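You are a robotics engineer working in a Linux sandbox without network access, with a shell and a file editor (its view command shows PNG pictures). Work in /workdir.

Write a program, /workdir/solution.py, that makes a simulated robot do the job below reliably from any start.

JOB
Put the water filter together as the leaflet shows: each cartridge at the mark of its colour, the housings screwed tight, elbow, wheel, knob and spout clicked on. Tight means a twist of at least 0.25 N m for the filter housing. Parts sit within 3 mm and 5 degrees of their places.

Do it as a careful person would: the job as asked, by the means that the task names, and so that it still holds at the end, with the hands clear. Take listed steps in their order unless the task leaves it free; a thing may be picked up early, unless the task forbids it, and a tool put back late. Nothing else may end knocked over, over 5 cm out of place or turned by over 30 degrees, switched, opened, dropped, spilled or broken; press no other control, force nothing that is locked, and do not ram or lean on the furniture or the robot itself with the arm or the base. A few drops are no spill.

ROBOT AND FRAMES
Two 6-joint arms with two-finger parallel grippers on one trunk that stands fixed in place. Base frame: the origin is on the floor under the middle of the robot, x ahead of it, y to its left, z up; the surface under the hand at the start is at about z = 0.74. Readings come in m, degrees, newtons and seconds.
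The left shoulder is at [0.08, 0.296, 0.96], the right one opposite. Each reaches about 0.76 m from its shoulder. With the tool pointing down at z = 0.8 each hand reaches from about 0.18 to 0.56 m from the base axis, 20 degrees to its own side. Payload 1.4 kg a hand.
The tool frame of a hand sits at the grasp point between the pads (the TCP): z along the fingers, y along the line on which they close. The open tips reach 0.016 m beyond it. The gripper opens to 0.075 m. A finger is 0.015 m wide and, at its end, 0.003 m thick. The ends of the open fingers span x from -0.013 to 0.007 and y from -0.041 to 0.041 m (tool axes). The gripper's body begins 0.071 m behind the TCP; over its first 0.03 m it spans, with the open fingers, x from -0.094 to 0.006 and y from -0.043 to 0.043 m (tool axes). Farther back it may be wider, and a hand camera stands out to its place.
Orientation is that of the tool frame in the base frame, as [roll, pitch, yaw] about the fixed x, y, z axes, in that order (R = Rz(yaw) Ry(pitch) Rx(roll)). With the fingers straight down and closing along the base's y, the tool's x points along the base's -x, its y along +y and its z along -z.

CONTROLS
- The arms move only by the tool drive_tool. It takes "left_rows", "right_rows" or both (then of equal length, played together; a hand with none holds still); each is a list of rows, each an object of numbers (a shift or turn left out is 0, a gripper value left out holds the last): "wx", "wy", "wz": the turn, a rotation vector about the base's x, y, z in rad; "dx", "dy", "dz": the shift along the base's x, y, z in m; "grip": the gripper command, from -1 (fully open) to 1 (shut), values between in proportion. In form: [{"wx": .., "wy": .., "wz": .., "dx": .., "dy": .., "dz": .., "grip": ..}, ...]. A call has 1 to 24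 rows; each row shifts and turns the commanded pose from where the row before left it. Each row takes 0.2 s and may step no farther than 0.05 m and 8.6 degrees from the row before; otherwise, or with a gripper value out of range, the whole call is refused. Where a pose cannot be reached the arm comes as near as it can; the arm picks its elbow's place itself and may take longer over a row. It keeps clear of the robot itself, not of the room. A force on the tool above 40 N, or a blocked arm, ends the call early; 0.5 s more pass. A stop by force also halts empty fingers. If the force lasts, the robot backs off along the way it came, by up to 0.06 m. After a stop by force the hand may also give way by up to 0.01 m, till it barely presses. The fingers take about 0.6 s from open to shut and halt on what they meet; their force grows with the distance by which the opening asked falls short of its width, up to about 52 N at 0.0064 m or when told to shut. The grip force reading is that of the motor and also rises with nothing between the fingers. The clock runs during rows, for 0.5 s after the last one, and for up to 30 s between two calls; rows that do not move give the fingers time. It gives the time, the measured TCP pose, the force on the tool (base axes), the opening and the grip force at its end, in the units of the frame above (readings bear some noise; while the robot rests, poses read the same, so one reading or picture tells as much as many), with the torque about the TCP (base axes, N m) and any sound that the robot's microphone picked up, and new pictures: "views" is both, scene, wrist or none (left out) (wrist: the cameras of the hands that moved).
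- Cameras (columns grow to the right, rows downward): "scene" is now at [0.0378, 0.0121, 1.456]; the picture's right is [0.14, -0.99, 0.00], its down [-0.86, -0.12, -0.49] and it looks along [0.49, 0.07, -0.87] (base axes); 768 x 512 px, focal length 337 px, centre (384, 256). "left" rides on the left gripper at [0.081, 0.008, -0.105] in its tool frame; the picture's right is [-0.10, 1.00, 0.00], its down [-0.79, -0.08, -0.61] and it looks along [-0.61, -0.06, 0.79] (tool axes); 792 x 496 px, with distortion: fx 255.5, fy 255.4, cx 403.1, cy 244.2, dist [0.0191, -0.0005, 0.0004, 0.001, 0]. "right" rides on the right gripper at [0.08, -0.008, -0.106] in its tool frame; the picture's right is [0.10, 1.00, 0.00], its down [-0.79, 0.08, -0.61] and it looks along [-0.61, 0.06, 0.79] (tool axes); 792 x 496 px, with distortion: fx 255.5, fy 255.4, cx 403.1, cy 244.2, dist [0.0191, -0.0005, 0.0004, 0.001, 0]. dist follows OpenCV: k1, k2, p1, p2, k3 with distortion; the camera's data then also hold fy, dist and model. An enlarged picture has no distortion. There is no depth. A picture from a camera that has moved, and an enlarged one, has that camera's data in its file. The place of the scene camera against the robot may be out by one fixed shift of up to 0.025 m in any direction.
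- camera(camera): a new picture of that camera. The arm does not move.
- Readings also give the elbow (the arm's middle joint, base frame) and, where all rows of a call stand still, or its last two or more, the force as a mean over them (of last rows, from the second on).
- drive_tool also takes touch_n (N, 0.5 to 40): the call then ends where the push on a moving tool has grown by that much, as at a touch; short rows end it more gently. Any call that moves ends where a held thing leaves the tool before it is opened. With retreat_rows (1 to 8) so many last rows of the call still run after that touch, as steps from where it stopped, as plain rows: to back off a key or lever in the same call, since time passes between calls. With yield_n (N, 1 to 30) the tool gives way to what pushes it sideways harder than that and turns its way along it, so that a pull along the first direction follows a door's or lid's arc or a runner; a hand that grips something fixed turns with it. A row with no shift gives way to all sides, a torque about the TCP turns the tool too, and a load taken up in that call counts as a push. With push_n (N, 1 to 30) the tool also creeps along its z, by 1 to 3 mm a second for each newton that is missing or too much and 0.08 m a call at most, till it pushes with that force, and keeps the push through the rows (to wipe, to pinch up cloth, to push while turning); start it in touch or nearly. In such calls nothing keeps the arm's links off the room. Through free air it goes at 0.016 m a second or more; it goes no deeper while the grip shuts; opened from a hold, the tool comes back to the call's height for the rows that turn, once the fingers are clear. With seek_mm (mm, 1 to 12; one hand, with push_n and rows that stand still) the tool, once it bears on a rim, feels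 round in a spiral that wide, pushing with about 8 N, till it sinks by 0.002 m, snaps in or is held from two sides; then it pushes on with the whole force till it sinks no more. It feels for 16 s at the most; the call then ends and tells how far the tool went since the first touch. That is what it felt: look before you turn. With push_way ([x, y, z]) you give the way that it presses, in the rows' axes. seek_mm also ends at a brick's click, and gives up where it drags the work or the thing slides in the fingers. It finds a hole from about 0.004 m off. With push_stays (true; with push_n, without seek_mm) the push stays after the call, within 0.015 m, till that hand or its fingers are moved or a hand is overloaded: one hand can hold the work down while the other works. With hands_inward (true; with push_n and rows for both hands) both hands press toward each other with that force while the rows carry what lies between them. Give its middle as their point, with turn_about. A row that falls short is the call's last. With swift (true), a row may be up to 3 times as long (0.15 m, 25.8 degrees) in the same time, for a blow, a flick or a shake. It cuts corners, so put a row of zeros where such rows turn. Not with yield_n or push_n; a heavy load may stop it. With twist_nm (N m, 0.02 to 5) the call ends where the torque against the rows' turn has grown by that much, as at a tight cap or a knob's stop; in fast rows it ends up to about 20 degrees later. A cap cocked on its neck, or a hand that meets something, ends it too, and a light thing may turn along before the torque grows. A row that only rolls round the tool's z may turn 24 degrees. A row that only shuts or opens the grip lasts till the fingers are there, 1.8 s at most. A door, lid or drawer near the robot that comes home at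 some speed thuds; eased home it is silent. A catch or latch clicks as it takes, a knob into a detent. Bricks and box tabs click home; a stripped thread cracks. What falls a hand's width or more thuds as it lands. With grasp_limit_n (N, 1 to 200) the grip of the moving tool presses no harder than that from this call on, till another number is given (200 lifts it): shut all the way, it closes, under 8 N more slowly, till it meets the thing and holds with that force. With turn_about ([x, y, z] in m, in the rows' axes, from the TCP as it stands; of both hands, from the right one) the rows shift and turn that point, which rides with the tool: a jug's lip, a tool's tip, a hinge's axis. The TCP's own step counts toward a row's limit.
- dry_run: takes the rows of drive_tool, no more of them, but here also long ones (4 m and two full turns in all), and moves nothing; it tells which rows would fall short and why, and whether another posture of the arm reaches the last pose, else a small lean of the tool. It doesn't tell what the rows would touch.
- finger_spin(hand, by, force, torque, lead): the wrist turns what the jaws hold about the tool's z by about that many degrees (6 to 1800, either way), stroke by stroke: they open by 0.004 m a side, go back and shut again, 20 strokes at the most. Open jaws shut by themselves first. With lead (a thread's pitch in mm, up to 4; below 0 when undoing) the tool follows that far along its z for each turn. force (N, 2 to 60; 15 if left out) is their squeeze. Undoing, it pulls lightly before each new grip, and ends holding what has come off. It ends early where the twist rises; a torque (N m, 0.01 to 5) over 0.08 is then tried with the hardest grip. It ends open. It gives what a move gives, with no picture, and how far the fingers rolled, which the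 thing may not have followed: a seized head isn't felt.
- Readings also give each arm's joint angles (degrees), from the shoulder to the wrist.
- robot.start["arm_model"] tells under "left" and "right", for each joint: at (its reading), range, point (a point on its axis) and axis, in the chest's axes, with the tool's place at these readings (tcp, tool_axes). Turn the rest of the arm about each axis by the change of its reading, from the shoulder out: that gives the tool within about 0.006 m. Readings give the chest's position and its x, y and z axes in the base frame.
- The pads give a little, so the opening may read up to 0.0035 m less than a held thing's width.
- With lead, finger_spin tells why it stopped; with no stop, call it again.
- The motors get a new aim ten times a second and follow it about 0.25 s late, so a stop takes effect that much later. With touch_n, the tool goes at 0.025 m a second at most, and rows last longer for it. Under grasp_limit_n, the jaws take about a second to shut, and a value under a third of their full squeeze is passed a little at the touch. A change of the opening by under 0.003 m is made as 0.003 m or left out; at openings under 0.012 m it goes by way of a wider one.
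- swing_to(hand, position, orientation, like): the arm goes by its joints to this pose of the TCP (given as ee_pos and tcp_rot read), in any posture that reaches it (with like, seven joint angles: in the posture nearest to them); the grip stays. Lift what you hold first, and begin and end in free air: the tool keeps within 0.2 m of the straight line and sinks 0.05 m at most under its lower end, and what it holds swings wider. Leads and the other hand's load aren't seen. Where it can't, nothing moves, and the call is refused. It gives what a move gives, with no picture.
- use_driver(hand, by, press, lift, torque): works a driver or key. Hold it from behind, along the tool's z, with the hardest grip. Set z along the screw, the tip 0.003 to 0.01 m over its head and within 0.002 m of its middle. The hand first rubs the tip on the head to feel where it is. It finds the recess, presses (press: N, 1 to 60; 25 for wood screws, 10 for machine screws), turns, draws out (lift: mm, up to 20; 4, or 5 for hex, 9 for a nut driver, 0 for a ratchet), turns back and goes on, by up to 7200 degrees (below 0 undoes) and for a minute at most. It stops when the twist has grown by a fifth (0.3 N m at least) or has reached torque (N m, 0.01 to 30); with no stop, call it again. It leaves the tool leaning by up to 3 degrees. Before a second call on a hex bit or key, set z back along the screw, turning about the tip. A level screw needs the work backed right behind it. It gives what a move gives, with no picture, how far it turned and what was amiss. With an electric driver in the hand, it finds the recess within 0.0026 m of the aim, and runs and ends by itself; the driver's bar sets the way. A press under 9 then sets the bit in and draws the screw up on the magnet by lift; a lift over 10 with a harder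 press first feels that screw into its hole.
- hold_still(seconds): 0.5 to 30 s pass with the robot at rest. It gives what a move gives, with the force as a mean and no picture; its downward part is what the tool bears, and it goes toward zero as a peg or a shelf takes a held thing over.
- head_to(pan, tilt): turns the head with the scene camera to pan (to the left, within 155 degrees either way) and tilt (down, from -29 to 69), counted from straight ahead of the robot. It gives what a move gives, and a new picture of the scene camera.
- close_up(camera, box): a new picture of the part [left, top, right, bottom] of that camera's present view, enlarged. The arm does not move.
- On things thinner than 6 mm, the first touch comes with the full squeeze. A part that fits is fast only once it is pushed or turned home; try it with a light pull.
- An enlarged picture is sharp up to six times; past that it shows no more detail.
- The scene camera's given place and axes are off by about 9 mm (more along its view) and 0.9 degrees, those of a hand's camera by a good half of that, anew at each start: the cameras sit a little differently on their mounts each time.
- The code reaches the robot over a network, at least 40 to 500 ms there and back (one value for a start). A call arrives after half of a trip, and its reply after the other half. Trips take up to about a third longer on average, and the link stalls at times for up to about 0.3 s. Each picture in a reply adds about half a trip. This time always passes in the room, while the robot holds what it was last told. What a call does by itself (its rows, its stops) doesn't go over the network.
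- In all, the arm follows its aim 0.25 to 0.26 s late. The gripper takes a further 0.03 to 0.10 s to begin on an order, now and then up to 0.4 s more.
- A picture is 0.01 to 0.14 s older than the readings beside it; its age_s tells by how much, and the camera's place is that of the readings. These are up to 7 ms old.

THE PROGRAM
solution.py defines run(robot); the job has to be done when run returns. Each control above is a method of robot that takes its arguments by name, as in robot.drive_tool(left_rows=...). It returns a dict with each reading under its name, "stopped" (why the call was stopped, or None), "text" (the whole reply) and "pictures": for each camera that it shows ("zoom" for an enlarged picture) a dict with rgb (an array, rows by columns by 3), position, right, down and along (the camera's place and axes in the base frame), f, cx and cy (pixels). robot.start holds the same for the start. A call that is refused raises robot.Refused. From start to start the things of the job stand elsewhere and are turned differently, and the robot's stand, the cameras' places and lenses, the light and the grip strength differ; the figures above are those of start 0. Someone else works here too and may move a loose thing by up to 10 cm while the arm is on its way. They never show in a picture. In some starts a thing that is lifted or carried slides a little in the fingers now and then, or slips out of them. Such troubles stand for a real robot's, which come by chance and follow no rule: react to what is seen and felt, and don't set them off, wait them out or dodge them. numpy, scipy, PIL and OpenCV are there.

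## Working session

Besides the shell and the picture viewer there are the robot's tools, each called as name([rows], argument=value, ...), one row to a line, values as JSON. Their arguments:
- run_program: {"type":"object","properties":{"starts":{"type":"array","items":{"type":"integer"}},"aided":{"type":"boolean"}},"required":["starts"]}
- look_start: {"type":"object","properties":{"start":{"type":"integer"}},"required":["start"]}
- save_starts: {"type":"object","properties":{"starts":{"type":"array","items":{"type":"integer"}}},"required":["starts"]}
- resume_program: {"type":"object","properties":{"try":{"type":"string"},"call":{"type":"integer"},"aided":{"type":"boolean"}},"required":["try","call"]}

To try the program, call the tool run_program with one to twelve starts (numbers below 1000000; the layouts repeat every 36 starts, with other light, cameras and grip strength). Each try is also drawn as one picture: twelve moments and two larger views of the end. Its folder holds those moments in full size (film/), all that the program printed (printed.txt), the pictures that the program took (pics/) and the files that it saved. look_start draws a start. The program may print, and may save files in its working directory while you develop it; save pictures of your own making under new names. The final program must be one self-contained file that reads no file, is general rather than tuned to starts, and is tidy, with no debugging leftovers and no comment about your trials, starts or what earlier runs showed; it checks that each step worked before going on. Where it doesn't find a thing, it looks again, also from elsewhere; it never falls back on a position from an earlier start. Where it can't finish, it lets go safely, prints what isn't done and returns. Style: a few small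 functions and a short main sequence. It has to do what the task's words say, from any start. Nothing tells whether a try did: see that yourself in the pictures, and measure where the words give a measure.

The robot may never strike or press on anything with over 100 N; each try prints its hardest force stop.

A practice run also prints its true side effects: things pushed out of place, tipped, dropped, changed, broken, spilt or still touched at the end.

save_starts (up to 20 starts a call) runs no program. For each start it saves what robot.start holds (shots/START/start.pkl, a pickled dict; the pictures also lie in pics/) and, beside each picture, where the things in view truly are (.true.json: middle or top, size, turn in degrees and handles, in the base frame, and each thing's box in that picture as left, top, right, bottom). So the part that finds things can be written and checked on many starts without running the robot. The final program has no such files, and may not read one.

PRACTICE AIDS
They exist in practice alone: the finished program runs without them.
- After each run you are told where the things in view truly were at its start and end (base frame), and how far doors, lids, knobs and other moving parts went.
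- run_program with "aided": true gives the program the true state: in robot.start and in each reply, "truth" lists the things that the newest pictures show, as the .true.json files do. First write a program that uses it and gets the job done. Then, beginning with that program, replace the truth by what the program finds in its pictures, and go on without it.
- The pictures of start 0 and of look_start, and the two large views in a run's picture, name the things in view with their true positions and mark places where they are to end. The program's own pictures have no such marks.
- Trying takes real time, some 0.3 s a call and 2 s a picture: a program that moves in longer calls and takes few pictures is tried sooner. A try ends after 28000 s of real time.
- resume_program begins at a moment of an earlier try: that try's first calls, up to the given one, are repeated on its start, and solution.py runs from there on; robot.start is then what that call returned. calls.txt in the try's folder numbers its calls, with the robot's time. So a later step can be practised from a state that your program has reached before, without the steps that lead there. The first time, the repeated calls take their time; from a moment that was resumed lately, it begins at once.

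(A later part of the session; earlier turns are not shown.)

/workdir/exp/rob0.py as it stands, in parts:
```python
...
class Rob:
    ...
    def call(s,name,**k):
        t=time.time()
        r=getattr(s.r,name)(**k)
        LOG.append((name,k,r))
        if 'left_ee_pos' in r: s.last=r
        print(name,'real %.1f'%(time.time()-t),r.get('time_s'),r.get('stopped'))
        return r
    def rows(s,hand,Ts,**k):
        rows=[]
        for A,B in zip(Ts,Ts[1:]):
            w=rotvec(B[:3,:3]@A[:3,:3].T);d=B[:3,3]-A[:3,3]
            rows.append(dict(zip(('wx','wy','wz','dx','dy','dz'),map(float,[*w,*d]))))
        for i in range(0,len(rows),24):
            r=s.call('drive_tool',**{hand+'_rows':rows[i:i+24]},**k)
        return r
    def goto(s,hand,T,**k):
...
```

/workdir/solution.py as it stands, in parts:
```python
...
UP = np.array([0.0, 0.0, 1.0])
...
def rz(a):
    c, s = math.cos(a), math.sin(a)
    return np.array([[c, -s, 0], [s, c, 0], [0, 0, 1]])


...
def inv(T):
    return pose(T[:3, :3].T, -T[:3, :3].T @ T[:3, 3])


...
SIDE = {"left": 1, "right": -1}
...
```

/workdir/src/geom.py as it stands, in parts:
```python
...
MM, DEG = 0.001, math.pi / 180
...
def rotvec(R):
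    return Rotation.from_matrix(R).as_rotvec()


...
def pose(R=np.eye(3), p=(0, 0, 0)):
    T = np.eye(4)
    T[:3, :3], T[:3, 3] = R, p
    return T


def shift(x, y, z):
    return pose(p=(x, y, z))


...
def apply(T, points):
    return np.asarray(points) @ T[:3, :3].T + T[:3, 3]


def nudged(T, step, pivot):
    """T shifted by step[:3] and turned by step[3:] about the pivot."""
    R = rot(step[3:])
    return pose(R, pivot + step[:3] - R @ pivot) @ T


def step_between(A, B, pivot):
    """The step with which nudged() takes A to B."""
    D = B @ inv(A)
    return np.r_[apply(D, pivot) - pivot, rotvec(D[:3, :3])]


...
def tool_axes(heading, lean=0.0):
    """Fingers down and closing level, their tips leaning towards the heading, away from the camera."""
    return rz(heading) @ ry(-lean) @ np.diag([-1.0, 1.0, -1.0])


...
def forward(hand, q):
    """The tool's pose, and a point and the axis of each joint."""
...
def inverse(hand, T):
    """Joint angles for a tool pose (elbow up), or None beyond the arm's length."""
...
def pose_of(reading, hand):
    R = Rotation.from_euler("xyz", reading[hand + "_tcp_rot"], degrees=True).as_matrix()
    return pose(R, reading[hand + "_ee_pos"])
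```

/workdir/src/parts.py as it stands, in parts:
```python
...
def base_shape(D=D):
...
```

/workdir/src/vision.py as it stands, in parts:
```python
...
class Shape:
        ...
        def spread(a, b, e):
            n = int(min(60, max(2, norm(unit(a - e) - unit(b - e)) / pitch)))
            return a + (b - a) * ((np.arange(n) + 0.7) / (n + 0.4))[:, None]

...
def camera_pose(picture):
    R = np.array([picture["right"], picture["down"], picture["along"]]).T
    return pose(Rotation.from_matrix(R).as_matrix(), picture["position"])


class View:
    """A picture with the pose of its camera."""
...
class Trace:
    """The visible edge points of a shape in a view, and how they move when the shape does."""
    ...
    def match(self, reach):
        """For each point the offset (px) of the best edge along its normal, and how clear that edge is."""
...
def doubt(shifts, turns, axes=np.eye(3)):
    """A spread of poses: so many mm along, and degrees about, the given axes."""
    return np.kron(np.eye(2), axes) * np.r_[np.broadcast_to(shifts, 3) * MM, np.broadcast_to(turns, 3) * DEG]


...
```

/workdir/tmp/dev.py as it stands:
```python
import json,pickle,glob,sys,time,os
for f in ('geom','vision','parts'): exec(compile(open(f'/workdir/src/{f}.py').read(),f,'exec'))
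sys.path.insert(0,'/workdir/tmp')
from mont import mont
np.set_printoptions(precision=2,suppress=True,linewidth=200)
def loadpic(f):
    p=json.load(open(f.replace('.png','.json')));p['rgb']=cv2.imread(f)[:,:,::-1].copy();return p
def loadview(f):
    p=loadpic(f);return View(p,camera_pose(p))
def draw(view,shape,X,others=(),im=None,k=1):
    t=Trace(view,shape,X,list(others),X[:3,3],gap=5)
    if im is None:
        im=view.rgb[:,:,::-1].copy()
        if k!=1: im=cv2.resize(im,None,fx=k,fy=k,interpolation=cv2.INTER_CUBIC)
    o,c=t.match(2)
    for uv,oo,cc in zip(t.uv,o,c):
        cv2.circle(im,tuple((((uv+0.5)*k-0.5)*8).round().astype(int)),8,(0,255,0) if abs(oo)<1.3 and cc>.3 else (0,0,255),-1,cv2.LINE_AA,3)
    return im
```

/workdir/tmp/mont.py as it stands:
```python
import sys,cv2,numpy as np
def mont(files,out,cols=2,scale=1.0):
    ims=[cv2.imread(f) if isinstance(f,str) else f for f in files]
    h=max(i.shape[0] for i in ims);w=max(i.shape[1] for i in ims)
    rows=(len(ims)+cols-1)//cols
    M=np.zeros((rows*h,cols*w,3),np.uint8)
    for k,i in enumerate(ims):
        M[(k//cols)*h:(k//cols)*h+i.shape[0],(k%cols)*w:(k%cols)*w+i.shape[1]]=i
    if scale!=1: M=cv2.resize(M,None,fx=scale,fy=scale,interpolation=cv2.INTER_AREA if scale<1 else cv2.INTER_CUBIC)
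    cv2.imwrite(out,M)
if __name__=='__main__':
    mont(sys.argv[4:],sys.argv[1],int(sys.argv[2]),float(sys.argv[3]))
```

View /workdir/tmp/m.png

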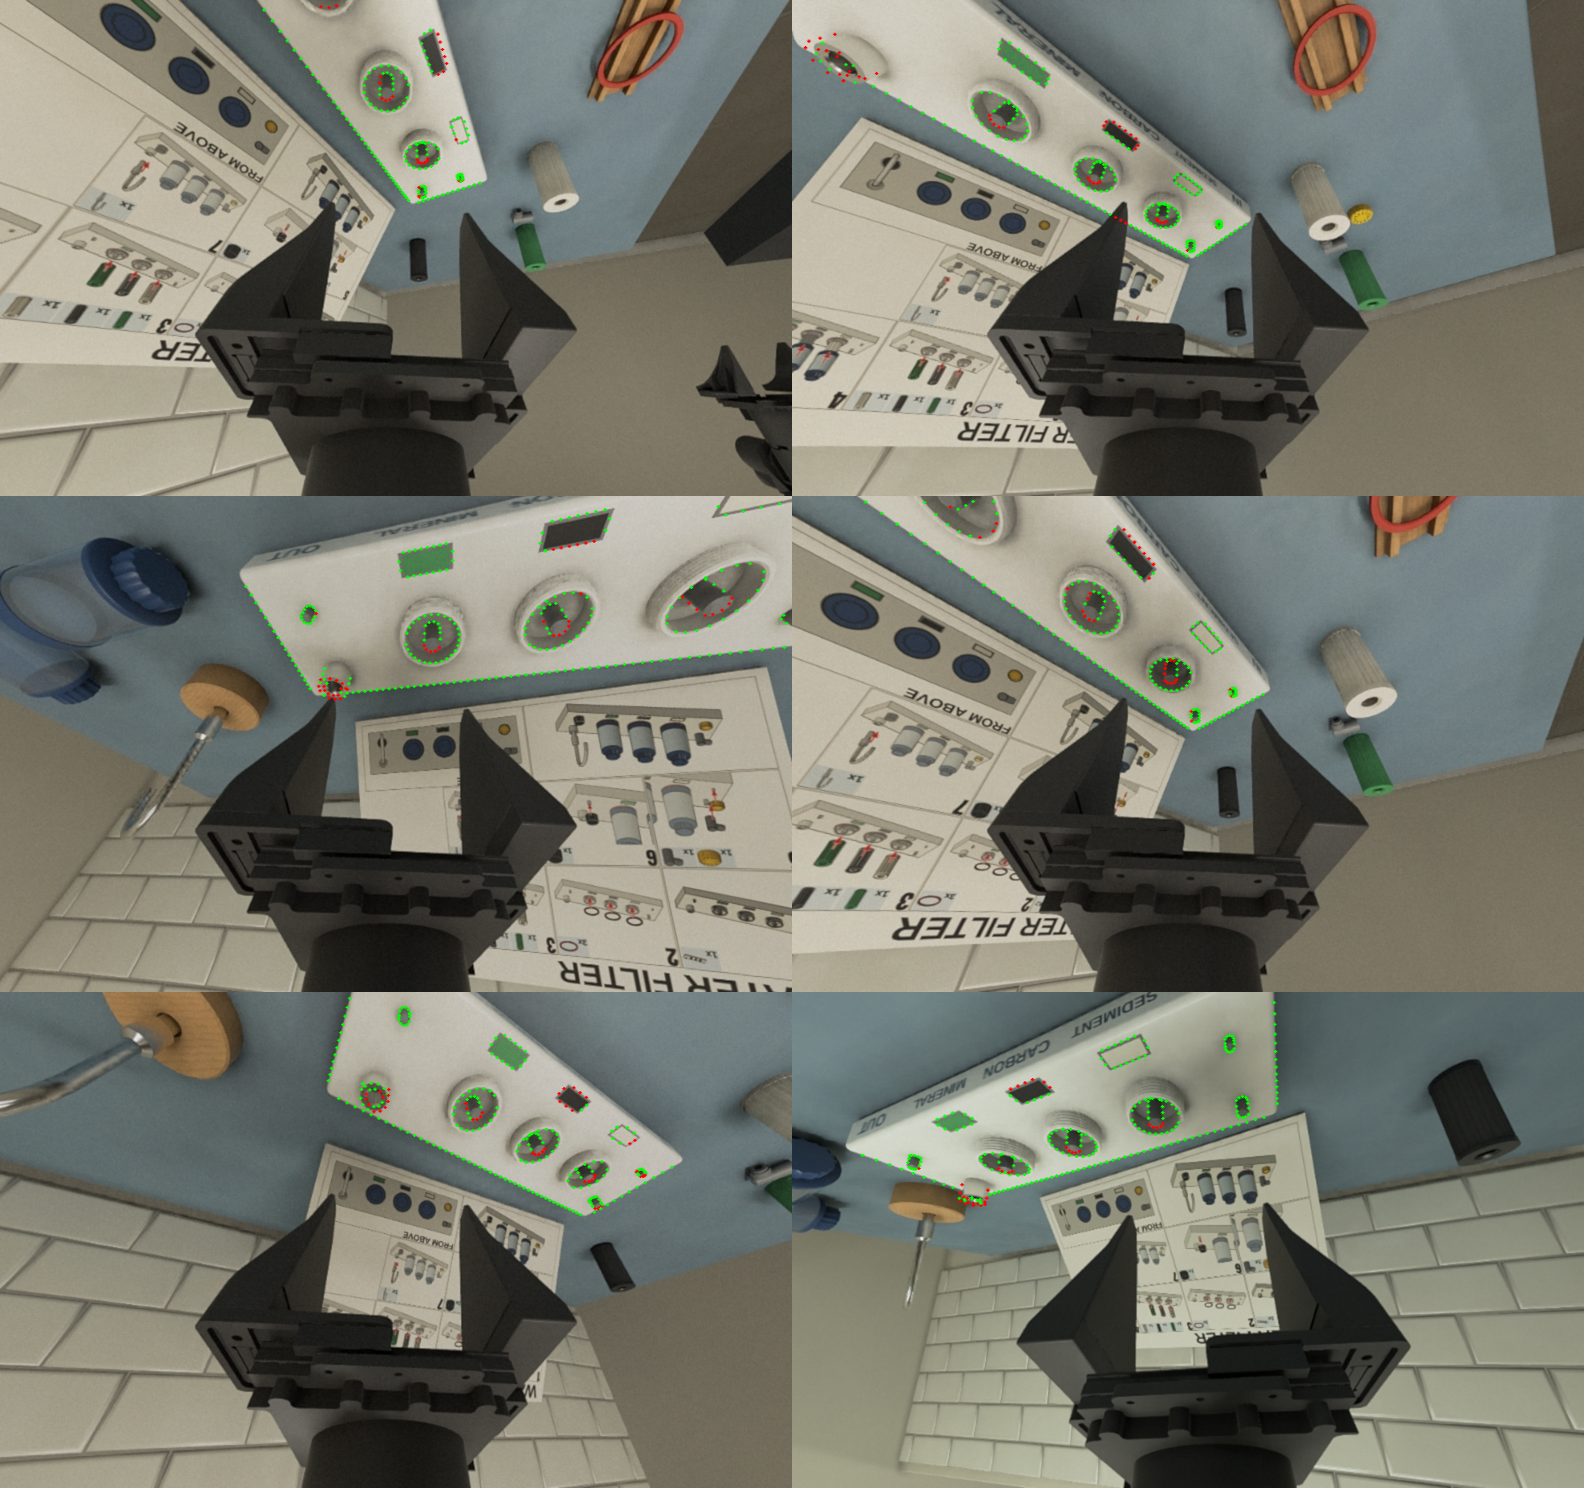

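```bash
cd /workdir; cat >> tmp/dev.py <<'E'
from scipy.spatial import cKDTree
def bundle(maker,D,keys,views,Xs,others=None,iters=8,spread=doubt(8,2.5),reaches=None,guess=None,sig=2.0):
    D=dict(D);Xs=list(Xs);guess=guess or list(Xs)
    for it in range(iters):
        reach=(reaches or [12,10,8,6,4,3,2,2,2,2,2,2])[it]
        S=maker(D);Ss=[maker({**D,k:D[k]+0.01}) for k in keys]
        H=np.eye(len(keys))/sig**2;g=np.zeros(len(keys));keep=[];res=[]
        for i,v in enumerate(views):
            ot=others[i] if others else []
            piv=Xs[i][:3,3]
            t=Trace(v,S,Xs[i],ot,piv);o,c=t.match(reach)
            Jd=np.zeros((len(o),len(keys)));ok=np.ones(len(o),bool)
            for j,s in enumerate(Ss):
                t2=Trace(v,s,Xs[i],ot,piv)
                d,ix=cKDTree(np.c_[t2.points,t2.normal*1e-3]).query(np.c_[t.points,t.normal*1e-3])
                Jd[:,j]=np.where(d<1e-4,((t2.uv[ix]-t.uv)*t.normal).sum(1)/0.01,0)
            w=c/(1+(o/(0.5*reach))**2)**2
            P=np.linalg.inv(spread@spread.T)
            A=t.J.T@(t.J*w[:,None])+P;Bm=t.J.T@(Jd*w[:,None]);b=t.J.T@(w*o)-P@step_between(guess[i],Xs[i],piv)
            Ai=np.linalg.inv(A)
            H+=Jd.T@(Jd*w[:,None])-Bm.T@Ai@Bm;g+=Jd.T@(w*o)-Bm.T@Ai@b
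            keep.append((Ai,Bm,b,piv));res.append(np.mean((abs(o)<1)&(c>.3)))
        dd=np.linalg.solve(H,g)
        for j,k in enumerate(keys):D[k]+=dd[j]
        for i,(Ai,Bm,b,piv) in enumerate(keep): Xs[i]=nudged(Xs[i],Ai@(b-Bm@dd),piv)
    sd=np.sqrt(np.diag(np.linalg.inv(H)))
    print('share',np.array(res));print(', '.join('%s=%.2f(%.2f)'%(k,D[k],s) for k,s in zip(keys,sd)))
    return D,Xs
E
cat > tmp/t2.py <<'E'
exec(open('/workdir/tmp/dev.py').read())
B=pose(rz(-math.pi/2),[0.534,-0.054,0.74])
D.update(spig_h=24,sh=23,mw=17.5,mh=7.5)
S=base_shape(D)
fs=sorted(glob.glob('/workdir/runs/005_start3/pics/*_right.png'))[2::2]+sorted(glob.glob('/workdir/runs/005_start3/pics/*_left.png'))[1::2]
fs+=['/workdir/runs/006_start3/pics/%03d_zoom.png'%i for i in (4,6,8,11,43,45,47)]+['/workdir/runs/004_start3/pics/%03d_zoom.png'%i for i in (9,10,11)]
vs=[loadview(f) for f in fs]
Xs=[]
for f,v in zip(fs,vs):
    g=B
    if '006_start3' in f:
        st=np.r_[np.array([3,-4,4])*MM,np.array([-1,4.5,-1.4])*DEG] if int(f[-12:-9])<20 else np.r_[np.array([2,7,0])*MM,np.array([1.3,1.8,-1.9])*DEG]
        v.T=nudged(v.T,st,v.T[:3,3])
    F=Fit(S,B,[v],v.T[:3,3],doubt(8,2.5) if '005_' in f else doubt(4,0.8) if '006_st' in f else doubt(12,1));Xs.append(F.X);print(f[-22:],F.share)
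keys=[k for k in D if k not in('top','L','mb')]
D2,Xs=bundle(base_shape,D,keys,vs,Xs,iters=10,spread=doubt(30,10))
S=base_shape(D2)
mont([draw(v,S,X) for v,X in list(zip(vs,Xs))[-10:-1]],'/workdir/tmp/m.png',3,0.8)
E
time python3 tmp/t2.py
```

```text
rt3/pics/006_right.png 0.8115942028985508
rt3/pics/011_right.png 0.8548387096774194
rt3/pics/015_right.png 0.7913043478260869
rt3/pics/020_right.png 0.7534883720930232
rt3/pics/025_right.png 0.8571428571428571
rt3/pics/030_right.png 0.7712765957446809
rt3/pics/035_right.png 0.7857142857142857
art3/pics/040_left.png 0.8167539267015707
art3/pics/044_left.png 0.7568807339449541
art3/pics/049_left.png 0.8262910798122066
art3/pics/054_left.png 0.8151658767772512
art3/pics/058_left.png 0.7307692307692307
art3/pics/063_left.png 0.7887323943661971
art3/pics/068_left.png 0.8217821782178217
art3/pics/004_zoom.png 0.5654205607476636
art3/pics/006_zoom.png 0.6022099447513812
art3/pics/008_zoom.png 0.8385416666666666
art3/pics/011_zoom.png 0.6391304347826087
art3/pics/043_zoom.png 0.7073170731707317
art3/pics/045_zoom.png 0.8171428571428572
art3/pics/047_zoom.png 0.5975609756097561
art3/pics/009_zoom.png 0.896969696969697
art3/pics/010_zoom.png 0.7051282051282052
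art3/pics/011_zoom.png 0.6894409937888198
share [0.89 1.   0.84 0.91 1.   0.91 0.91 0.84 0.83 0.88 0.9  0.76 0.86 0.91 0.91 0.89 0.87 0.67 0.96 0.88 0.97 0.96 0.99 0.98]
rr=5.09(0.50), n0=-100.06(0.10), dn=85.00(0.07), ny=1.33(0.75), neck_h=15.95(0.06), neck_in=20.34(0.02), neck_out=23.00(2.00), spig_r=5.70(0.02), spig_h=23.14(2.00), my=-44.57(0.75), mw=17.05(0.03), mh=7.06(0.02), ex=-170.03(0.13), ey=29.27(0.76), er=4.79(0.04), eh=12.35(2.00), wx=-170.09(0.14), wy=-26.66(0.76), wr=2.78(0.06), wh=6.05(2.00), kx=159.97(0.17), ky=-26.57(0.76), kr=3.79(0.06), kh=10.20(2.00), sx=159.90(0.16), sy=31.43(0.76), sr=11.96(0.04), sh=21.97(0.16), si=7.99(0.06), W=61.38(0.78), ch=-0.74(2.00)
real	0m38.740s
user	0m39.893s
sys	0m0.201s
```

View /workdir/tmp/m.png

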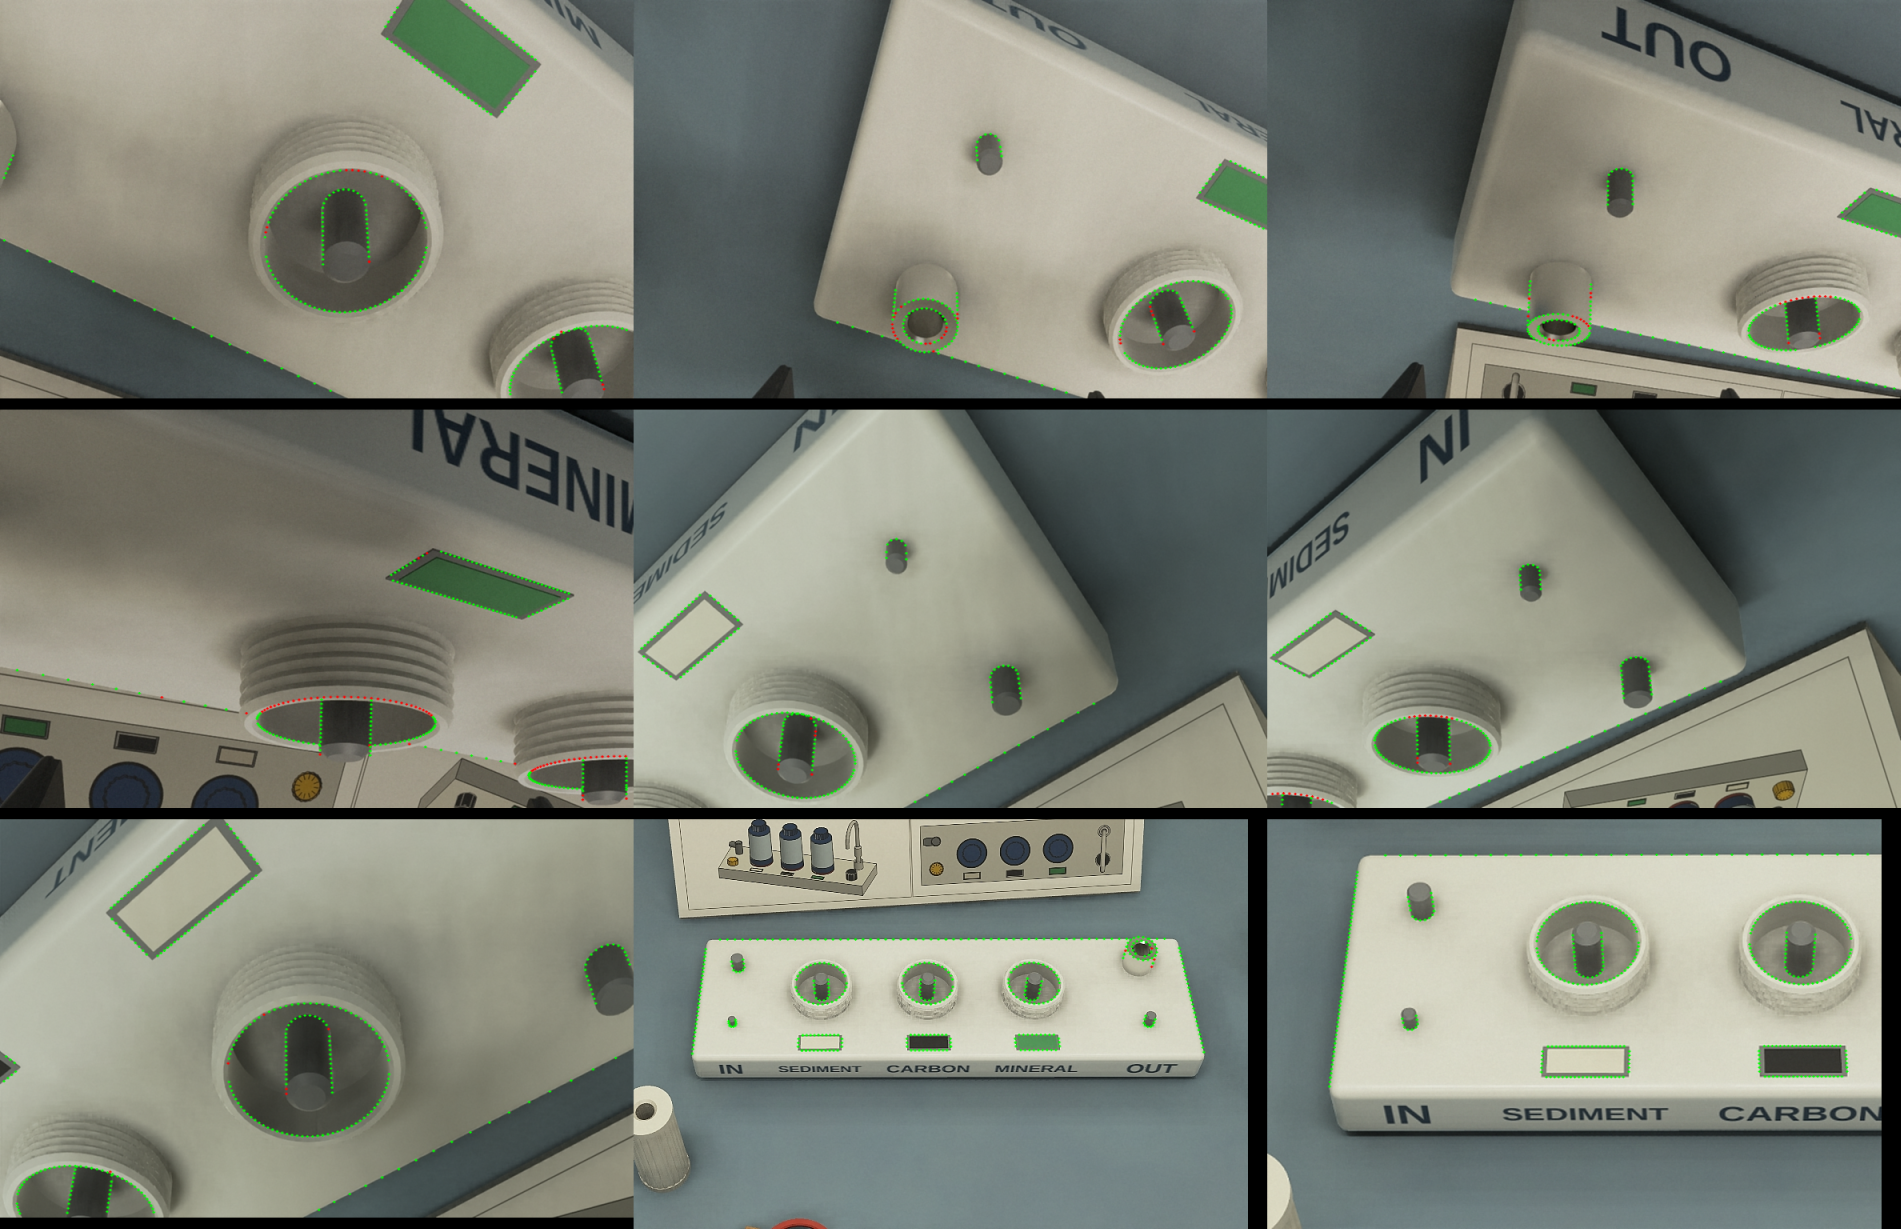

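```bash
cd /workdir; python3 - <<'E'
import re
s=open('src/parts.py').read()
s=re.sub(r"D = dict\(.*?ch=1.2\)","""D = dict(top=35, rr=5, n0=-100, dn=85, ny=0, neck_h=16, neck_in=20.3, neck_out=23, spig_r=5.7, spig_h=24,
         my=-46, mw=17, mh=7, mb=1.5, ex=-170, ey=28, er=4.8, eh=14, wx=-170, wy=-28, wr=2.8, wh=8,
         kx=160, ky=-28, kr=3.8, kh=12, sx=160, sy=30, sr=12, sh=22, si=8, L=200, W=60, ch=1.2,mz=0.2)""",s,flags=re.S)
open('src/parts.py','w').write(s)
s=open('tmp/t2.py').read()
s=s.replace("D.update(spig_h=24,sh=23,mw=17.5,mh=7.5)\n","").replace("keys=[k for k in D if k not in('top','L','mb')]","keys='rr spig_h eh wh kh neck_h mz my ey wy ky sy ny'.split()").replace(";print(f[-22:],F.share)","")
open('tmp/t2.py','w').write(s)
E
python3 tmp/t2.py
cat > tmp/t3.py <<'E'
exec(open('/workdir/tmp/dev.py').read())
from scipy.optimize import least_squares
B=pose(rz(-math.pi/2),[0.534,-0.054,0.74])
S=base_shape()
LOG=pickle.load(open('/workdir/runs/005_start3/log.pkl','rb'))
data={'left':[],'right':[]}
for name,k,r in LOG:
    if 'left_ee_pos' in r: last=r
    if name=='camera':
        h=k['camera'];p=r['pictures'][h];v=View(p,camera_pose(p))
        F=Fit(S,B,[v],v.T[:3,3],doubt(8,2.5))
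        F=Fit(S,B,[v],v.T[:3,3],doubt(30,10),rough=False,start=F.X)
        T=pose_of(last,h)
        if F.count>120: data[h].append((T,v.T,B@inv(F.X)@v.T,F))
pickle.dump({h:[d[:3] for d in data[h]] for h in data},open('/workdir/tmp/kin3.pkl','wb'))
for h in data:
    print(h)
    for T,C,Ct,F in data[h]:
        q=inverse(h,T);Tt=Ct@inv(C)@T
        E=inv(T)@Tt
        print('%.2f'%F.share,q/DEG,'| dq',(inverse(h,Tt)-q)/DEG,'| tool',E[:3,3]/MM,rotvec(E[:3,:3])/DEG)
    print('mount',(inv(T)@C)[:3,3]/MM)
E
python3 tmp/t3.py
```

```text
share [0.78 0.92 0.77 0.84 0.91 0.81 0.82 0.73 0.75 0.83 0.83 0.7  0.8  0.81 0.87 0.85 0.87 0.56 0.91 0.87 0.92 0.92 0.96 0.95]
rr=4.86(0.20), spig_h=24.23(0.18), eh=14.14(0.13), wh=8.19(0.18), kh=12.24(0.16), neck_h=15.97(0.07), mz=0.32(0.11), my=-45.71(0.15), ey=28.12(0.15), wy=-27.73(0.17), ky=-27.67(0.17), sy=30.24(0.16), ny=0.22(0.14)
left
0.87 [-38.77  14.25 118.2    6.04  11.99 -13.21] | dq [-0.03  0.14  0.35  1.01 -0.4   2.14] | tool [ 7.97  2.09 -0.04] [0.1  1.52 2.47]
0.88 [-28.51  26.39  92.23  25.01   9.82 -13.3 ] | dq [ 0.16  0.19 -0.11  1.46 -0.8   2.17] | tool [ 6.37  2.23 -0.15] [0.36 1.66 2.29]
0.79 [-41.38  44.48  58.98  70.39  15.23 -68.71] | dq [ 0.31  1.42 -2.18  2.36 -1.08  1.74] | tool [1.77 3.22 1.03] [-1.1   1.58  1.84]
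0.85 [-33.54  14.74 119.35   2.95  -3.94   4.87] | dq [ 0.01 -0.15  0.36  1.49 -0.15  2.16] | tool [ 8.26  0.44 -1.73] [0.32 1.67 2.03]
0.86 [-27.28  36.63  62.2   62.08   6.1  -17.62] | dq [ 0.    0.44 -0.68  1.73 -0.75  1.89] | tool [ 5.22  0.9  -0.71] [0.29 1.63 2.03]
0.85 [-22.48  48.72  44.58  59.13 -13.35  24.7 ] | dq [ 0.36  0.37 -0.37  1.55 -0.57  2.32] | tool [ 6.12  0.86 -0.04] [0.99 1.11 1.65]
0.88 [-40.25  49.78  41.22  77.7   -3.04  14.85] | dq [ 0.46  0.37 -0.32  1.47 -0.55  2.24] | tool [5.92 2.44 0.4 ] [0.85 1.3  1.69]
0.86 [-47.8   22.93  92.77  22.12  12.22 -13.46] | dq [ 0.37  0.36  0.12  1.38 -0.77  2.38] | tool [8.44 4.53 1.62] [0.12 1.95 2.49]
0.73 [-40.56  37.48  74.25  56.67  14.   -50.3 ] | dq [ 0.04  0.68 -0.85  1.73 -0.95  1.76] | tool [4.76 3.01 0.3 ] [-0.55  1.71  2.09]
0.86 [-32.4   21.14  92.75  28.96  14.5  -17.92] | dq [-0.    0.27 -0.03  1.38 -0.79  2.09] | tool [7.26 1.39 0.31] [0.3  1.74 2.49]
0.84 [-39.62  34.31  75.98  46.54   2.52  -6.09] | dq [ 0.41  0.08  0.08  1.4  -0.49  2.18] | tool [ 6.42  4.29 -0.27] [0.2  1.6  1.87]
0.72 [-32.01  43.54  65.37  50.03  -3.21   8.01] | dq [ 0.49  0.12  0.04  1.26 -0.52  2.27] | tool [ 6.29  3.56 -0.19] [0.57 1.31 1.73]
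0.89 [-44.18  18.92  95.18  30.81  19.43 -25.22] | dq [ 0.22  0.42 -0.04  1.37 -0.76  2.09] | tool [7.12 3.81 1.56] [-0.12  1.83  2.49]
0.82 [-48.81  48.89  58.18  52.12  14.92 -34.33] | dq [ 0.33  0.71 -0.55  1.66 -0.69  2.12] | tool [5.55 5.74 2.77] [-0.52  1.86  2.28]
mount [  79.19    7.45 -107.14]
right
0.49 [ 16.52  17.58  89.3   61.17   3.32 -16.21] | dq [-0.49  3.03 -5.41  6.64 -0.21  1.72] | tool [ 4.06 -0.9  -7.03] [-0.83  4.15  2.45]Traceback (most recent call last):
  File "/workdir/tmp/t3.py", line 21, in <module>
    print('%.2f'%F.share,q/DEG,'| dq',(inverse(h,Tt)-q)/DEG,'| tool',E[:3,3]/MM,rotvec(E[:3,:3])/DEG)
                                       ~~~~~~~~~~~~~^~
TypeError: unsupported operand type(s) for -: 'NoneType' and 'float'
```

```bash
cd /workdir; cat > tmp/t4.py <<'E'
exec(open('/workdir/tmp/dev.py').read())
from scipy.optimize import least_squares
data=pickle.load(open('/workdir/tmp/kin3.pkl','rb'))
def grav(h,q):
    T,P,A=forward(h,q)
    ms=[((P[1]+P[2])/2,1.2,1),((P[2]+P[3])/2,1.0,2),((P[3]+P[4])/2,0.45,3),(apply(T,[-0.044,0,-0.12]),0.9,5),(apply(T,[0.08,0,-0.1]),0.1,5)]
    return np.array([sum(m*9.81*np.cross(c-P[j],-UP)@A[j] for c,m,k in ms if k>=j) for j in range(6)])
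for h in data:
    dd=data[h][1:] if h=='right' else data[h]
    for T,C,Ct in dd:
        E=inv(T)@Ct@inv(C)@T
        print(inverse(h,T)/DEG,grav(h,inverse(h,T)),E[:3,3]/MM,rotvec(E[:3,:3])/DEG)
    for use in ('off','off+mount','off+mount+sag','off+mount+sag+base'):
        def res(x):
            r=[]
            for T,C,Ct in dd:
                q=inverse(h,T);M=inv(T)@C
                q2=q+x[:6]*DEG
                if 'sag' in use:q2=q2+x[12:18]*DEG*grav(h,q)
                Tt=forward(h,q2)[0]
                if 'base' in use: Tt=nudged(Tt,np.r_[x[18:21]*MM,x[21:24]*DEG],np.array([0.06,0.3*SIDE[h],0.96]))
                if 'mount' in use: M=nudged(M,np.r_[x[6:9]*MM,x[9:12]*DEG],M[:3,3])
                s=step_between(Tt@M,Ct,Ct[:3,3]);r+=list(s[:3]/MM/0.5)+list(s[3:]/DEG/0.12)
            return np.r_[r,x/np.r_[[3]*6,[4]*3,[1]*3,[1]*6,[3]*3,[.5]*3]]
        o=least_squares(res,np.zeros(24));r=o.fun[:-24].reshape(-1,6)*np.r_[[.5]*3,[.12]*3]
        print(use,'rms',np.sqrt((r**2).mean(0)),'\n   ',o.x)
E
python3 tmp/t4.py
```

```text
[-38.77  14.25 118.2    6.04  11.99 -13.21] [ 0.    6.99  5.04  0.81 -0.05  0.  ] [ 7.97  2.09 -0.04] [0.1  1.52 2.47]
[-28.51  26.39  92.23  25.01   9.82 -13.3 ] [ 0.    8.89  5.38  0.71 -0.04  0.  ] [ 6.37  2.23 -0.15] [0.36 1.66 2.29]
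[-41.38  44.48  58.98  70.39  15.23 -68.71] [ 0.   10.46  4.93  0.1  -0.02  0.  ] [1.77 3.22 1.03] [-1.1   1.58  1.84]
[-33.54  14.74 119.35   2.95  -3.94   4.87] [ 0.    7.01  5.    0.84  0.02 -0.  ] [ 8.26  0.44 -1.73] [0.32 1.67 2.03]
[-27.28  36.63  62.2   62.08   6.1  -17.62] [ 0.    9.86  5.14  0.34 -0.01  0.  ] [ 5.22  0.9  -0.71] [0.29 1.63 2.03]
[-22.48  48.72  44.58  59.13 -13.35  24.7 ] [ 0.   11.21  5.28  0.53  0.05 -0.  ] [ 6.12  0.86 -0.04] [0.99 1.11 1.65]
[-40.25  49.78  41.22  77.7   -3.04  14.85] [ 0.   10.89  4.86  0.15 -0.01  0.  ] [5.92 2.44 0.4 ] [0.85 1.3  1.69]
[-47.8   22.93  92.77  22.12  12.22 -13.46] [ 0.    8.62  5.55  0.82 -0.05  0.  ] [8.44 4.53 1.62] [0.12 1.95 2.49]
[-40.56  37.48  74.25  56.67  14.   -50.3 ] [ 0.    9.78  4.98  0.2  -0.02  0.  ] [4.76 3.01 0.3 ] [-0.55  1.71  2.09]
[-32.4   21.14  92.75  28.96  14.5  -17.92] [ 0.    8.33  5.48  0.73 -0.07 -0.  ] [7.26 1.39 0.31] [0.3  1.74 2.49]
[-39.62  34.31  75.98  46.54   2.52  -6.09] [ 0.    9.67  5.22  0.43 -0.01  0.  ] [ 6.42  4.29 -0.27] [0.2  1.6  1.87]
[-32.01  43.54  65.37  50.03  -3.21   8.01] [ 0.   10.62  5.18  0.38  0.01  0.  ] [ 6.29  3.56 -0.19] [0.57 1.31 1.73]
[-44.18  18.92  95.18  30.81  19.43 -25.22] [ 0.    8.    5.43  0.69 -0.09 -0.  ] [7.12 3.81 1.56] [-0.12  1.83  2.49]
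[-48.81  48.89  58.18  52.12  14.92 -34.33] [ 0.   11.16  5.21  0.39 -0.05  0.  ] [5.55 5.74 2.77] [-0.52  1.86  2.28]
off rms [1.25 1.64 0.86 0.22 0.16 0.17] 
    [ 0.27  0.25 -0.04  1.36 -0.7   2.1   0.    0.    0.    0.    0.    0.    0.    0.    0.    0.    0.    0.    0.    0.    0.    0.    0.    0.  ]
off+mount rms [0.75 0.99 0.78 0.13 0.1  0.18] 
    [ 0.56  0.6   0.01  0.56 -0.83  1.95  1.08 -1.04 -4.02 -0.1   0.4   0.5   0.    0.    0.    0.    0.    0.    0.    0.    0.    0.    0.    0.  ]
off+mount+sag rms [0.79 0.96 0.71 0.13 0.1  0.18] 
    [ 0.55  0.84 -0.91  0.6  -0.83  1.94  1.02 -0.92 -3.95 -0.11  0.35  0.49 -0.   -0.02  0.17  0.06  0.43 -0.01  0.    0.    0.    0.    0.    0.  ]
off+mount+sag+base rms [0.56 0.65 0.36 0.07 0.08 0.11] 
    [ 0.64 -0.78  1.29  0.32 -1.4   1.95  3.53 -1.25 -0.36 -0.17  0.37  0.35 -0.    0.08 -0.03  0.51  1.1   0.02  4.13 -2.52  1.61  0.17 -0.7   0.02]
[ 27.3   49.52  39.23  67.49  14.48 -29.99] [ 0.   11.12  5.11  0.45 -0.05  0.  ] [13.1  -1.38 -4.41] [-2.4   4.91  3.3 ]
[ 29.45  23.41  95.14  29.57 -24.32  33.51] [0.   8.43 5.29 0.63 0.11 0.  ] [ 3.99 -5.81  1.54] [1.72 3.23 0.07]
[40.86 42.02 59.35 61.34 -0.63  2.35] [ 0.   10.4   5.11  0.29  0.   -0.  ] [ 8.42 -8.78 -3.68] [0.37 4.4  1.83]
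[24.55 44.42 56.68 63.62  0.57 -2.46] [ 0.   10.59  5.06  0.24  0.    0.  ] [ 5.31 -4.46 -4.55] [-0.06  4.22  1.89]
[ 16.57  46.    45.41  81.02   6.86 -41.38] [ 0.   10.49  4.8   0.09  0.02 -0.  ] [ 5.53  1.15 -7.27] [-2.85  3.71  2.46]
[ 20.23  45.78  62.23  55.21 -11.04  32.68] [ 0.   10.77  5.11  0.3   0.03 -0.  ] [ 0.73 -4.76 -1.9 ] [1.98 3.61 1.13]
[36.8  42.42 61.99 67.1  -4.51 25.99] [ 0.   10.25  4.92  0.09 -0.02  0.  ] [ 2.49 -9.29 -3.78] [1.88 3.43 1.4 ]
[44.4  38.14 73.87 26.37 -7.7   8.79] [ 0.   10.47  5.59  0.81  0.03 -0.  ] [12.56 -9.84 -0.31] [0.49 4.58 1.07]
[37.64 55.89 36.67 65.02  2.9  -6.98] [ 0.   11.68  5.14  0.41 -0.01 -0.  ] [14.14 -5.09 -1.02] [-0.62  5.35  1.91]
[ 11.9   35.38  68.71  47.07  16.12 -26.9 ] [ 0.    9.96  5.39  0.56 -0.07  0.  ] [ 7.11  0.7  -2.69] [-1.88  4.24  3.04]
[ 12.18  45.42  48.47  65.28   4.05 -11.04] [ 0.   10.75  5.13  0.37 -0.01  0.  ] [ 5.17  0.25 -3.66] [-0.79  4.27  2.14]
off rms [3.74 3.28 2.37 0.43 0.54 0.17] 
    [-0.73  3.16 -6.05  7.34  0.16  1.03  0.    0.    0.    0.    0.    0.    0.    0.    0.    0.    0.    0.    0.    0.    0.    0.    0.    0.  ]
off+mount rms [1.23 2.79 1.72 0.22 0.37 0.15] 
    [ -0.4    2.77  -2.98   4.4   -0.97   1.33  -4.53  -2.15 -10.41  -1.16   0.42   0.16   0.     0.     0.     0.     0.     0.     0.     0.     0.     0.     0.     0.  ]
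off+mount+sag rms [1.17 2.72 1.26 0.24 0.35 0.14] 
    [-0.33  3.1  -9.51  4.99 -1.04  1.38 -4.22 -2.64 -8.21 -1.22  0.37  0.18  0.   -0.03  1.17 -0.16  1.23  0.01  0.    0.    0.    0.    0.    0.  ]
off+mount+sag+base rms [0.48 0.57 0.65 0.12 0.24 0.12] 
    [ 0.42 -1.25  0.5   4.45 -0.16  2.4   0.54 -0.12 -5.74 -0.69  0.25  0.05  0.    0.14 -0.18  0.95  1.57 -0.   16.65 -3.67 -4.04 -0.47 -0.5   0.01]
```

```bash
cd /workdir; cat > exp/e3.py <<'E'
def run(robot):
    R=Rob(robot)
    R.goto('left',pose(tool_axes(1.4),[0.12,0.58,0.98]))
    R.goto('right',pose(tool_axes(0.3),[0.33,-0.1,0.95]))
    p=R.call('head_to',pan=0,tilt=55)['pictures']['scene']
    def proj(P):
        d=np.array(P)-p['position']
        return p['cx']+p['f']*d@p['right']/(d@p['along']),p['cy']+p['f']*d@p['down']/(d@p['along'])
    def cu(P,w):
        u,v=proj(P)
        R.call('close_up',camera='scene',box=[int(u-w*.75),int(v-w/2),int(u+w*.75),int(v+w/2)])
    def grip(h,g): R.call('drive_tool',**{h+'_rows':[{'grip':g}]})
    R.call('close_up',camera='right',box=[240,150,560,350])
    grip('right',0); R.call('close_up',camera='right',box=[240,150,560,350])
    grip('right',1); R.call('close_up',camera='right',box=[240,150,560,350])
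    grip('right',-1)
    # tool frames seen square-on from the head
    for q in ([1.1,0.0,1.9,-0.3,0.0,0.0],[1.1,0.0,1.9,-0.3,0.0,1.0],[1.1,0.0,1.9,-0.3,0.0,-0.55],[1.1,0.0,1.9,-0.3,0.0,-2.0]):
        T=forward('right',np.array(q))[0]
        R.goto('right',T)
        cu(apply(T,[0,0,-0.07]),260)
    # left camera looks at right gripper
    T=pose(tool_axes(math.pi/2,0.0),[0.33,0.0,0.93])
    R.goto('right',pose(tool_axes(0.0,0.0),[0.33,-0.06,0.93]))
    R.goto('left',pose(tool_axes(-math.pi/2,1.3),[0.33,0.16,1.08]))
    R.call('camera',camera='left')
    R.goto('right',pose(tool_axes(math.pi/2,0.0),[0.33,-0.06,0.93]))
    R.call('camera',camera='left')
    R.goto('right',pose(tool_axes(-math.pi/4,0.0),[0.33,-0.06,0.93]))
    R.call('camera',camera='left')
    R.goto('left',pose(tool_axes(1.4),[0.12,0.58,0.98]))
    # drag the base by its spout socket
    P=np.array([0.564,-0.214,0.79])
    Rt=tool_axes(0.1,0.3)
    R.goto('right',pose(Rt,P+[0,0,0.08]))
    R.goto('right',pose(Rt,P+[0,0,0.008]))
    grip('right',1)
    R.call('camera',camera='right')
    for k in range(3):
        T=pose_of(R.last,'right')
        R.rows('right',[shift(0,0,0.002*i)@T for i in range(6)]+[shift(0,0,0.01)@T]*3)
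        print(R.last['text'])
    T=pose_of(R.last,'right')
    R.rows('right',[shift(0,0,-0.002*i)@T for i in range(12)])
    for k in range(4):
        T=pose_of(R.last,'right')
        R.rows('right',[shift(-0.004*i,0,0)@T for i in range(9)])
        print(R.last['right_ee_pos'],R.last['right_ft_force'],R.last['right_ft_torque'])
    grip('right',-1)
    R.goto('right',shift(0,0,0.1)@pose_of(R.last,'right'))
    R.goto('right',pose(tool_axes(-1.4),[0.12,-0.58,0.98]))
    R.call('camera',camera='scene')
    pickle.dump(LOG,open('log.pkl','wb'))
E
sed -i "s/        print(name,'real.*/        if r.get('stopped'): print(name,r['stopped'])/; /err mm/d" exp/rob0.py
cat src/geom.py exp/rob0.py exp/e3.py > solution.py
python3 - <<'E'
exec(open('/workdir/tmp/dev.py').read())
for k in range(0,36,4):
  s=pickle.load(open(f'/workdir/shots/{k}/start.pkl','rb'))
  print([( (inv(pose_of(s,h))@camera_pose(s['pictures'][h]))[:3,3]/MM,rotvec((inv(pose_of(s,h))@camera_pose(s['pictures'][h]))[:3,:3])/DEG, s['pictures'][h]['f'],s['pictures'][h]['cx'],s['pictures'][h]['rgb'].shape) for h in SIDE],s['pictures']['scene']['f'])
E
```

```text
[(array([  80.4 ,    7.63, -105.83]), array([-28.54, -31.3 ,  91.77]), 255.5, 403.1, (496, 792, 3)), (array([  80.01,   -6.86, -106.8 ]), array([-30.64, -27.64,  81.15]), 255.5, 403.1, (496, 792, 3))] 337.2
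[(array([  79.19,    7.98, -107.14]), array([-28.47, -31.3 ,  91.74]), 255.5, 403.1, (496, 792, 3)), (array([  80.53,   -7.75, -106.73]), array([-30.57, -27.67,  81.01]), 255.5, 403.1, (496, 792, 3))] 352.6
[(array([  79.26,    8.06, -107.05]), array([-28.44, -31.38,  91.76]), 255.5, 403.1, (496, 792, 3)), (array([  80.5 ,   -7.72, -106.52]), array([-30.53, -27.75,  81.13]), 255.5, 403.1, (496, 792, 3))] 294.5
[(array([  79.74,    8.61, -106.72]), array([-28.44, -31.44,  91.73]), 255.5, 403.1, (496, 792, 3)), (array([  79.78,   -8.81, -106.37]), array([-30.52, -27.79,  81.07]), 255.5, 403.1, (496, 792, 3))] 361.9
[(array([  79.4 ,    7.73, -107.04]), array([-28.46, -31.43,  91.83]), 255.5, 403.1, (496, 792, 3)), (array([  79.76,   -6.8 , -106.89]), array([-30.68, -27.69,  81.12]), 255.5, 403.1, (496, 792, 3))] 384.6
[(array([  79.3 ,    8.13, -107.02]), array([-28.44, -31.37,  91.8 ]), 255.5, 403.1, (496, 792, 3)), (array([  80.97,   -7.83, -106.65]), array([-30.53, -27.82,  81.11]), 255.5, 403.1, (496, 792, 3))] 329.0
[(array([  79.07,    7.89, -106.73]), array([-28.46, -31.35,  91.73]), 255.5, 403.1, (496, 792, 3)), (array([  79.83,   -6.46, -106.54]), array([-30.54, -27.73,  80.99]), 255.5, 403.1, (496, 792, 3))] 289.6
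[(array([  79.7 ,    7.68, -106.79]), array([-28.32, -31.41,  91.73]), 255.5, 403.1, (496, 792, 3)), (array([  78.69,   -7.79, -106.66]), array([-30.48, -27.75,  81.02]), 255.5, 403.1, (496, 792, 3))] 324.4
[(array([  79.8 ,    7.5 , -107.11]), array([-28.52, -31.44,  91.7 ]), 255.5, 403.1, (496, 792, 3)), (array([  78.79,   -7.48, -106.44]), array([-30.55, -27.84,  81.03]), 255.5, 403.1, (496, 792, 3))] 354.7
```

run_program(starts=[3])

```text
start 3: the program ran to its end; ended at 84 s after 42 calls; force stops 0; side effects: none; picture: runs/007_start3/film.png
truly, at the start (base frame, m): filter base middle [0.534, -0.054, 0.769], turned -90.0 degrees; sealing ring middle [0.321, 0.057, 0.756], turned -102.0 degrees; sediment cartridge middle [0.398, 0.162, 0.785], turned -159.0 degrees; sealing ring middle [0.303, -0.031, 0.756], turned -102.0 degrees; carbon cartridge middle [0.658, 0.319, 0.785], turned 18.0 degrees; sealing ring middle [0.285, -0.119, 0.756], turned -102.0 degrees; mineral cartridge middle [0.434, 0.369, 0.785], turned 78.0 degrees; filter housing middle [0.475, -0.373, 0.768], turned 94.0 degrees; filter housing middle [0.256, -0.481, 0.768], turned 69.0 degrees; filter housing middle [0.5, -0.515, 0.768], turned -9.0 degrees; inlet elbow middle [0.435, 0.301, 0.749], turned 80.0 degrees; month wheel middle [0.381, 0.269, 0.746], turned -148.0 degrees; flow knob middle [0.314, -0.235, 0.751], turned -50.0 degrees; swan neck spout middle [0.617, -0.413, 0.829], turned 25.0 degrees; seal rest middle [0.303, -0.031, 0.747], turned -102.0 degrees; spout block middle [0.599, -0.374, 0.757], turned -65.0 degrees
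truly, at the end (base frame, m): filter base middle [0.479, -0.059, 0.769], turned -107.0 degrees; sealing ring middle [0.321, 0.057, 0.756], turned -102.0 degrees; sediment cartridge middle [0.398, 0.162, 0.785], turned -159.0 degrees; sealing ring middle [0.303, -0.031, 0.756], turned -102.0 degrees; carbon cartridge middle [0.658, 0.319, 0.785], turned 18.0 degrees; sealing ring middle [0.285, -0.119, 0.756], turned -102.0 degrees; mineral cartridge middle [0.434, 0.369, 0.785], turned 78.0 degrees; filter housing middle [0.475, -0.373, 0.768], turned 94.0 degrees; filter housing middle [0.256, -0.481, 0.768], turned 69.0 degrees; filter housing middle [0.5, -0.515, 0.768], turned -9.0 degrees; inlet elbow middle [0.435, 0.301, 0.749], turned 80.0 degrees; month wheel middle [0.381, 0.269, 0.746], turned -148.0 degrees; flow knob middle [0.314, -0.235, 0.751], turned -50.0 degrees; swan neck spout middle [0.617, -0.413, 0.829], turned 25.0 degrees
4.7]
right_ft_force: [-0.7, 0.0, -2.9]
right_mean force: [-0.15, -0.12, -4.35]
right_ft_torque: [0.01, 0.09, -0.09]
right_gripper_width: 0.0233
right_gripper_force: 59.0
right_joint angles: [9.9, 56.3, 0.0, 62.2, 44.4, 91.0, 4.3]
right_elbow: [0.2962, -0.2591, 1.1069]
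right joints allow a turn about the tool's z of: [110.0, -120.0]
chest position: [-0.0, 0.0001, 0.9599]
chest axes: [[1.0, 0.0, -0.0001], [0.0, 1.0, 0.0], [0.0001, 0.0, 1.0]]
head pan, tilt: [-0.1, 55.0]
time_s: 61.7
left_ee_pos: [0.1201, 0.5779, 0.9828]
left_tcp_rot: [-179.8, 0.4, -100.0]
left_ft_force: [-1.1, 0.8, -0.2]
left_mean force: [-0.17, -0.2, 0.04]
left_ft_torque: [-0.03, 0.02, 0.0]
left_gripper_width: 0.075
left_gripper_force: 0.0
left_joint angles: [-78.2, 12.0, 0.0, 90.6, 77.0, 89.8, 1.8]
left_elbow: [0.075, 0.373, 1.2182]
right_ee_pos: [0.5642, -0.2125, 0.8004]
right_tcp_rot: [179.7, 16.7, -174.7]
right_ft_force: [-1.4, -0.8, -6.5]
right_mean force: [-1.56, 0.1, -6.16]
right_ft_torque: [-0.01, -0.09, -0.08]
right_gripper_width: 0.0233
right_gripper_force: 59.3
right_joint angles: [9.8, 56.5, 0.0, 61.5, 45.2, 91.1, 4.4]
right_elbow: [0.2971, -0.2589, 1.106]
right joints allow a turn about the tool's z of: [110.0, -120.0]
chest position: [-0.0, 0.0001, 0.9599]
chest axes: [[1.0, 0.0, -0.0002], [0.0, 1.0, 0.0], [0.0002, 0.0, 1.0]]
head pan, tilt: [-0.1, 55.0]
time_s: 64.1
left_ee_pos: [0.1201, 0.5779, 0.9828]
left_tcp_rot: [-179.8, 0.4, -100.0]
left_ft_force: [-0.6, -0.3, -0.7]
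left_mean force: [-0.07, -0.31, -0.18]
left_ft_torque: [-0.03, 0.0, -0.06]
left_gripper_width: 0.075
left_gripper_force: 0.1
left_joint angles: [-78.2, 12.0, 0.0, 90.6, 77.0, 89.8, 1.8]
left_elbow: [0.075, 0.373, 1.2182]
right_ee_pos: [0.5611, -0.2127, 0.801]
right_tcp_rot: [179.8, 15.7, -175.2]
right_ft_force: [-1.4, 0.4, -9.9]
right_mean force: [-2.41, 0.16, -9.94]
right_ft_torque: [0.12, -0.29, -0.24]
right_gripper_width: 0.0233
right_gripper_force: 58.9
right_joint angles: [9.9, 56.9, 0.0, 60.7, 46.8, 91.2, 4.9]
right_elbow: [0.2969, -0.2591, 1.104]
right joints allow a turn about the tool's z of: [110.0, -120.0]
chest position: [0.0001, 0.0, 0.9599]
chest axes: [[1.0, 0.0, -0.0002], [0.0, 1.0, 0.0001], [0.0002, -0.0001, 1.0]]
head pan, tilt: [-0.1, 55.0]
[0.5573, -0.2109, 0.8012] [7.6, 2.4, -3.0] [-0.27, 0.25, -0.6]
[0.5282, -0.215, 0.8011] [6.2, 1.6, -4.1] [0.02, -0.05, -0.63]
[0.4931, -0.217, 0.801] [5.5, -0.6, -5.1] [0.14, -0.14, -0.52]
[0.456, -0.2155, 0.8005] [5.2, -0.2, -5.1] [0.22, -0.13, -0.36]
```

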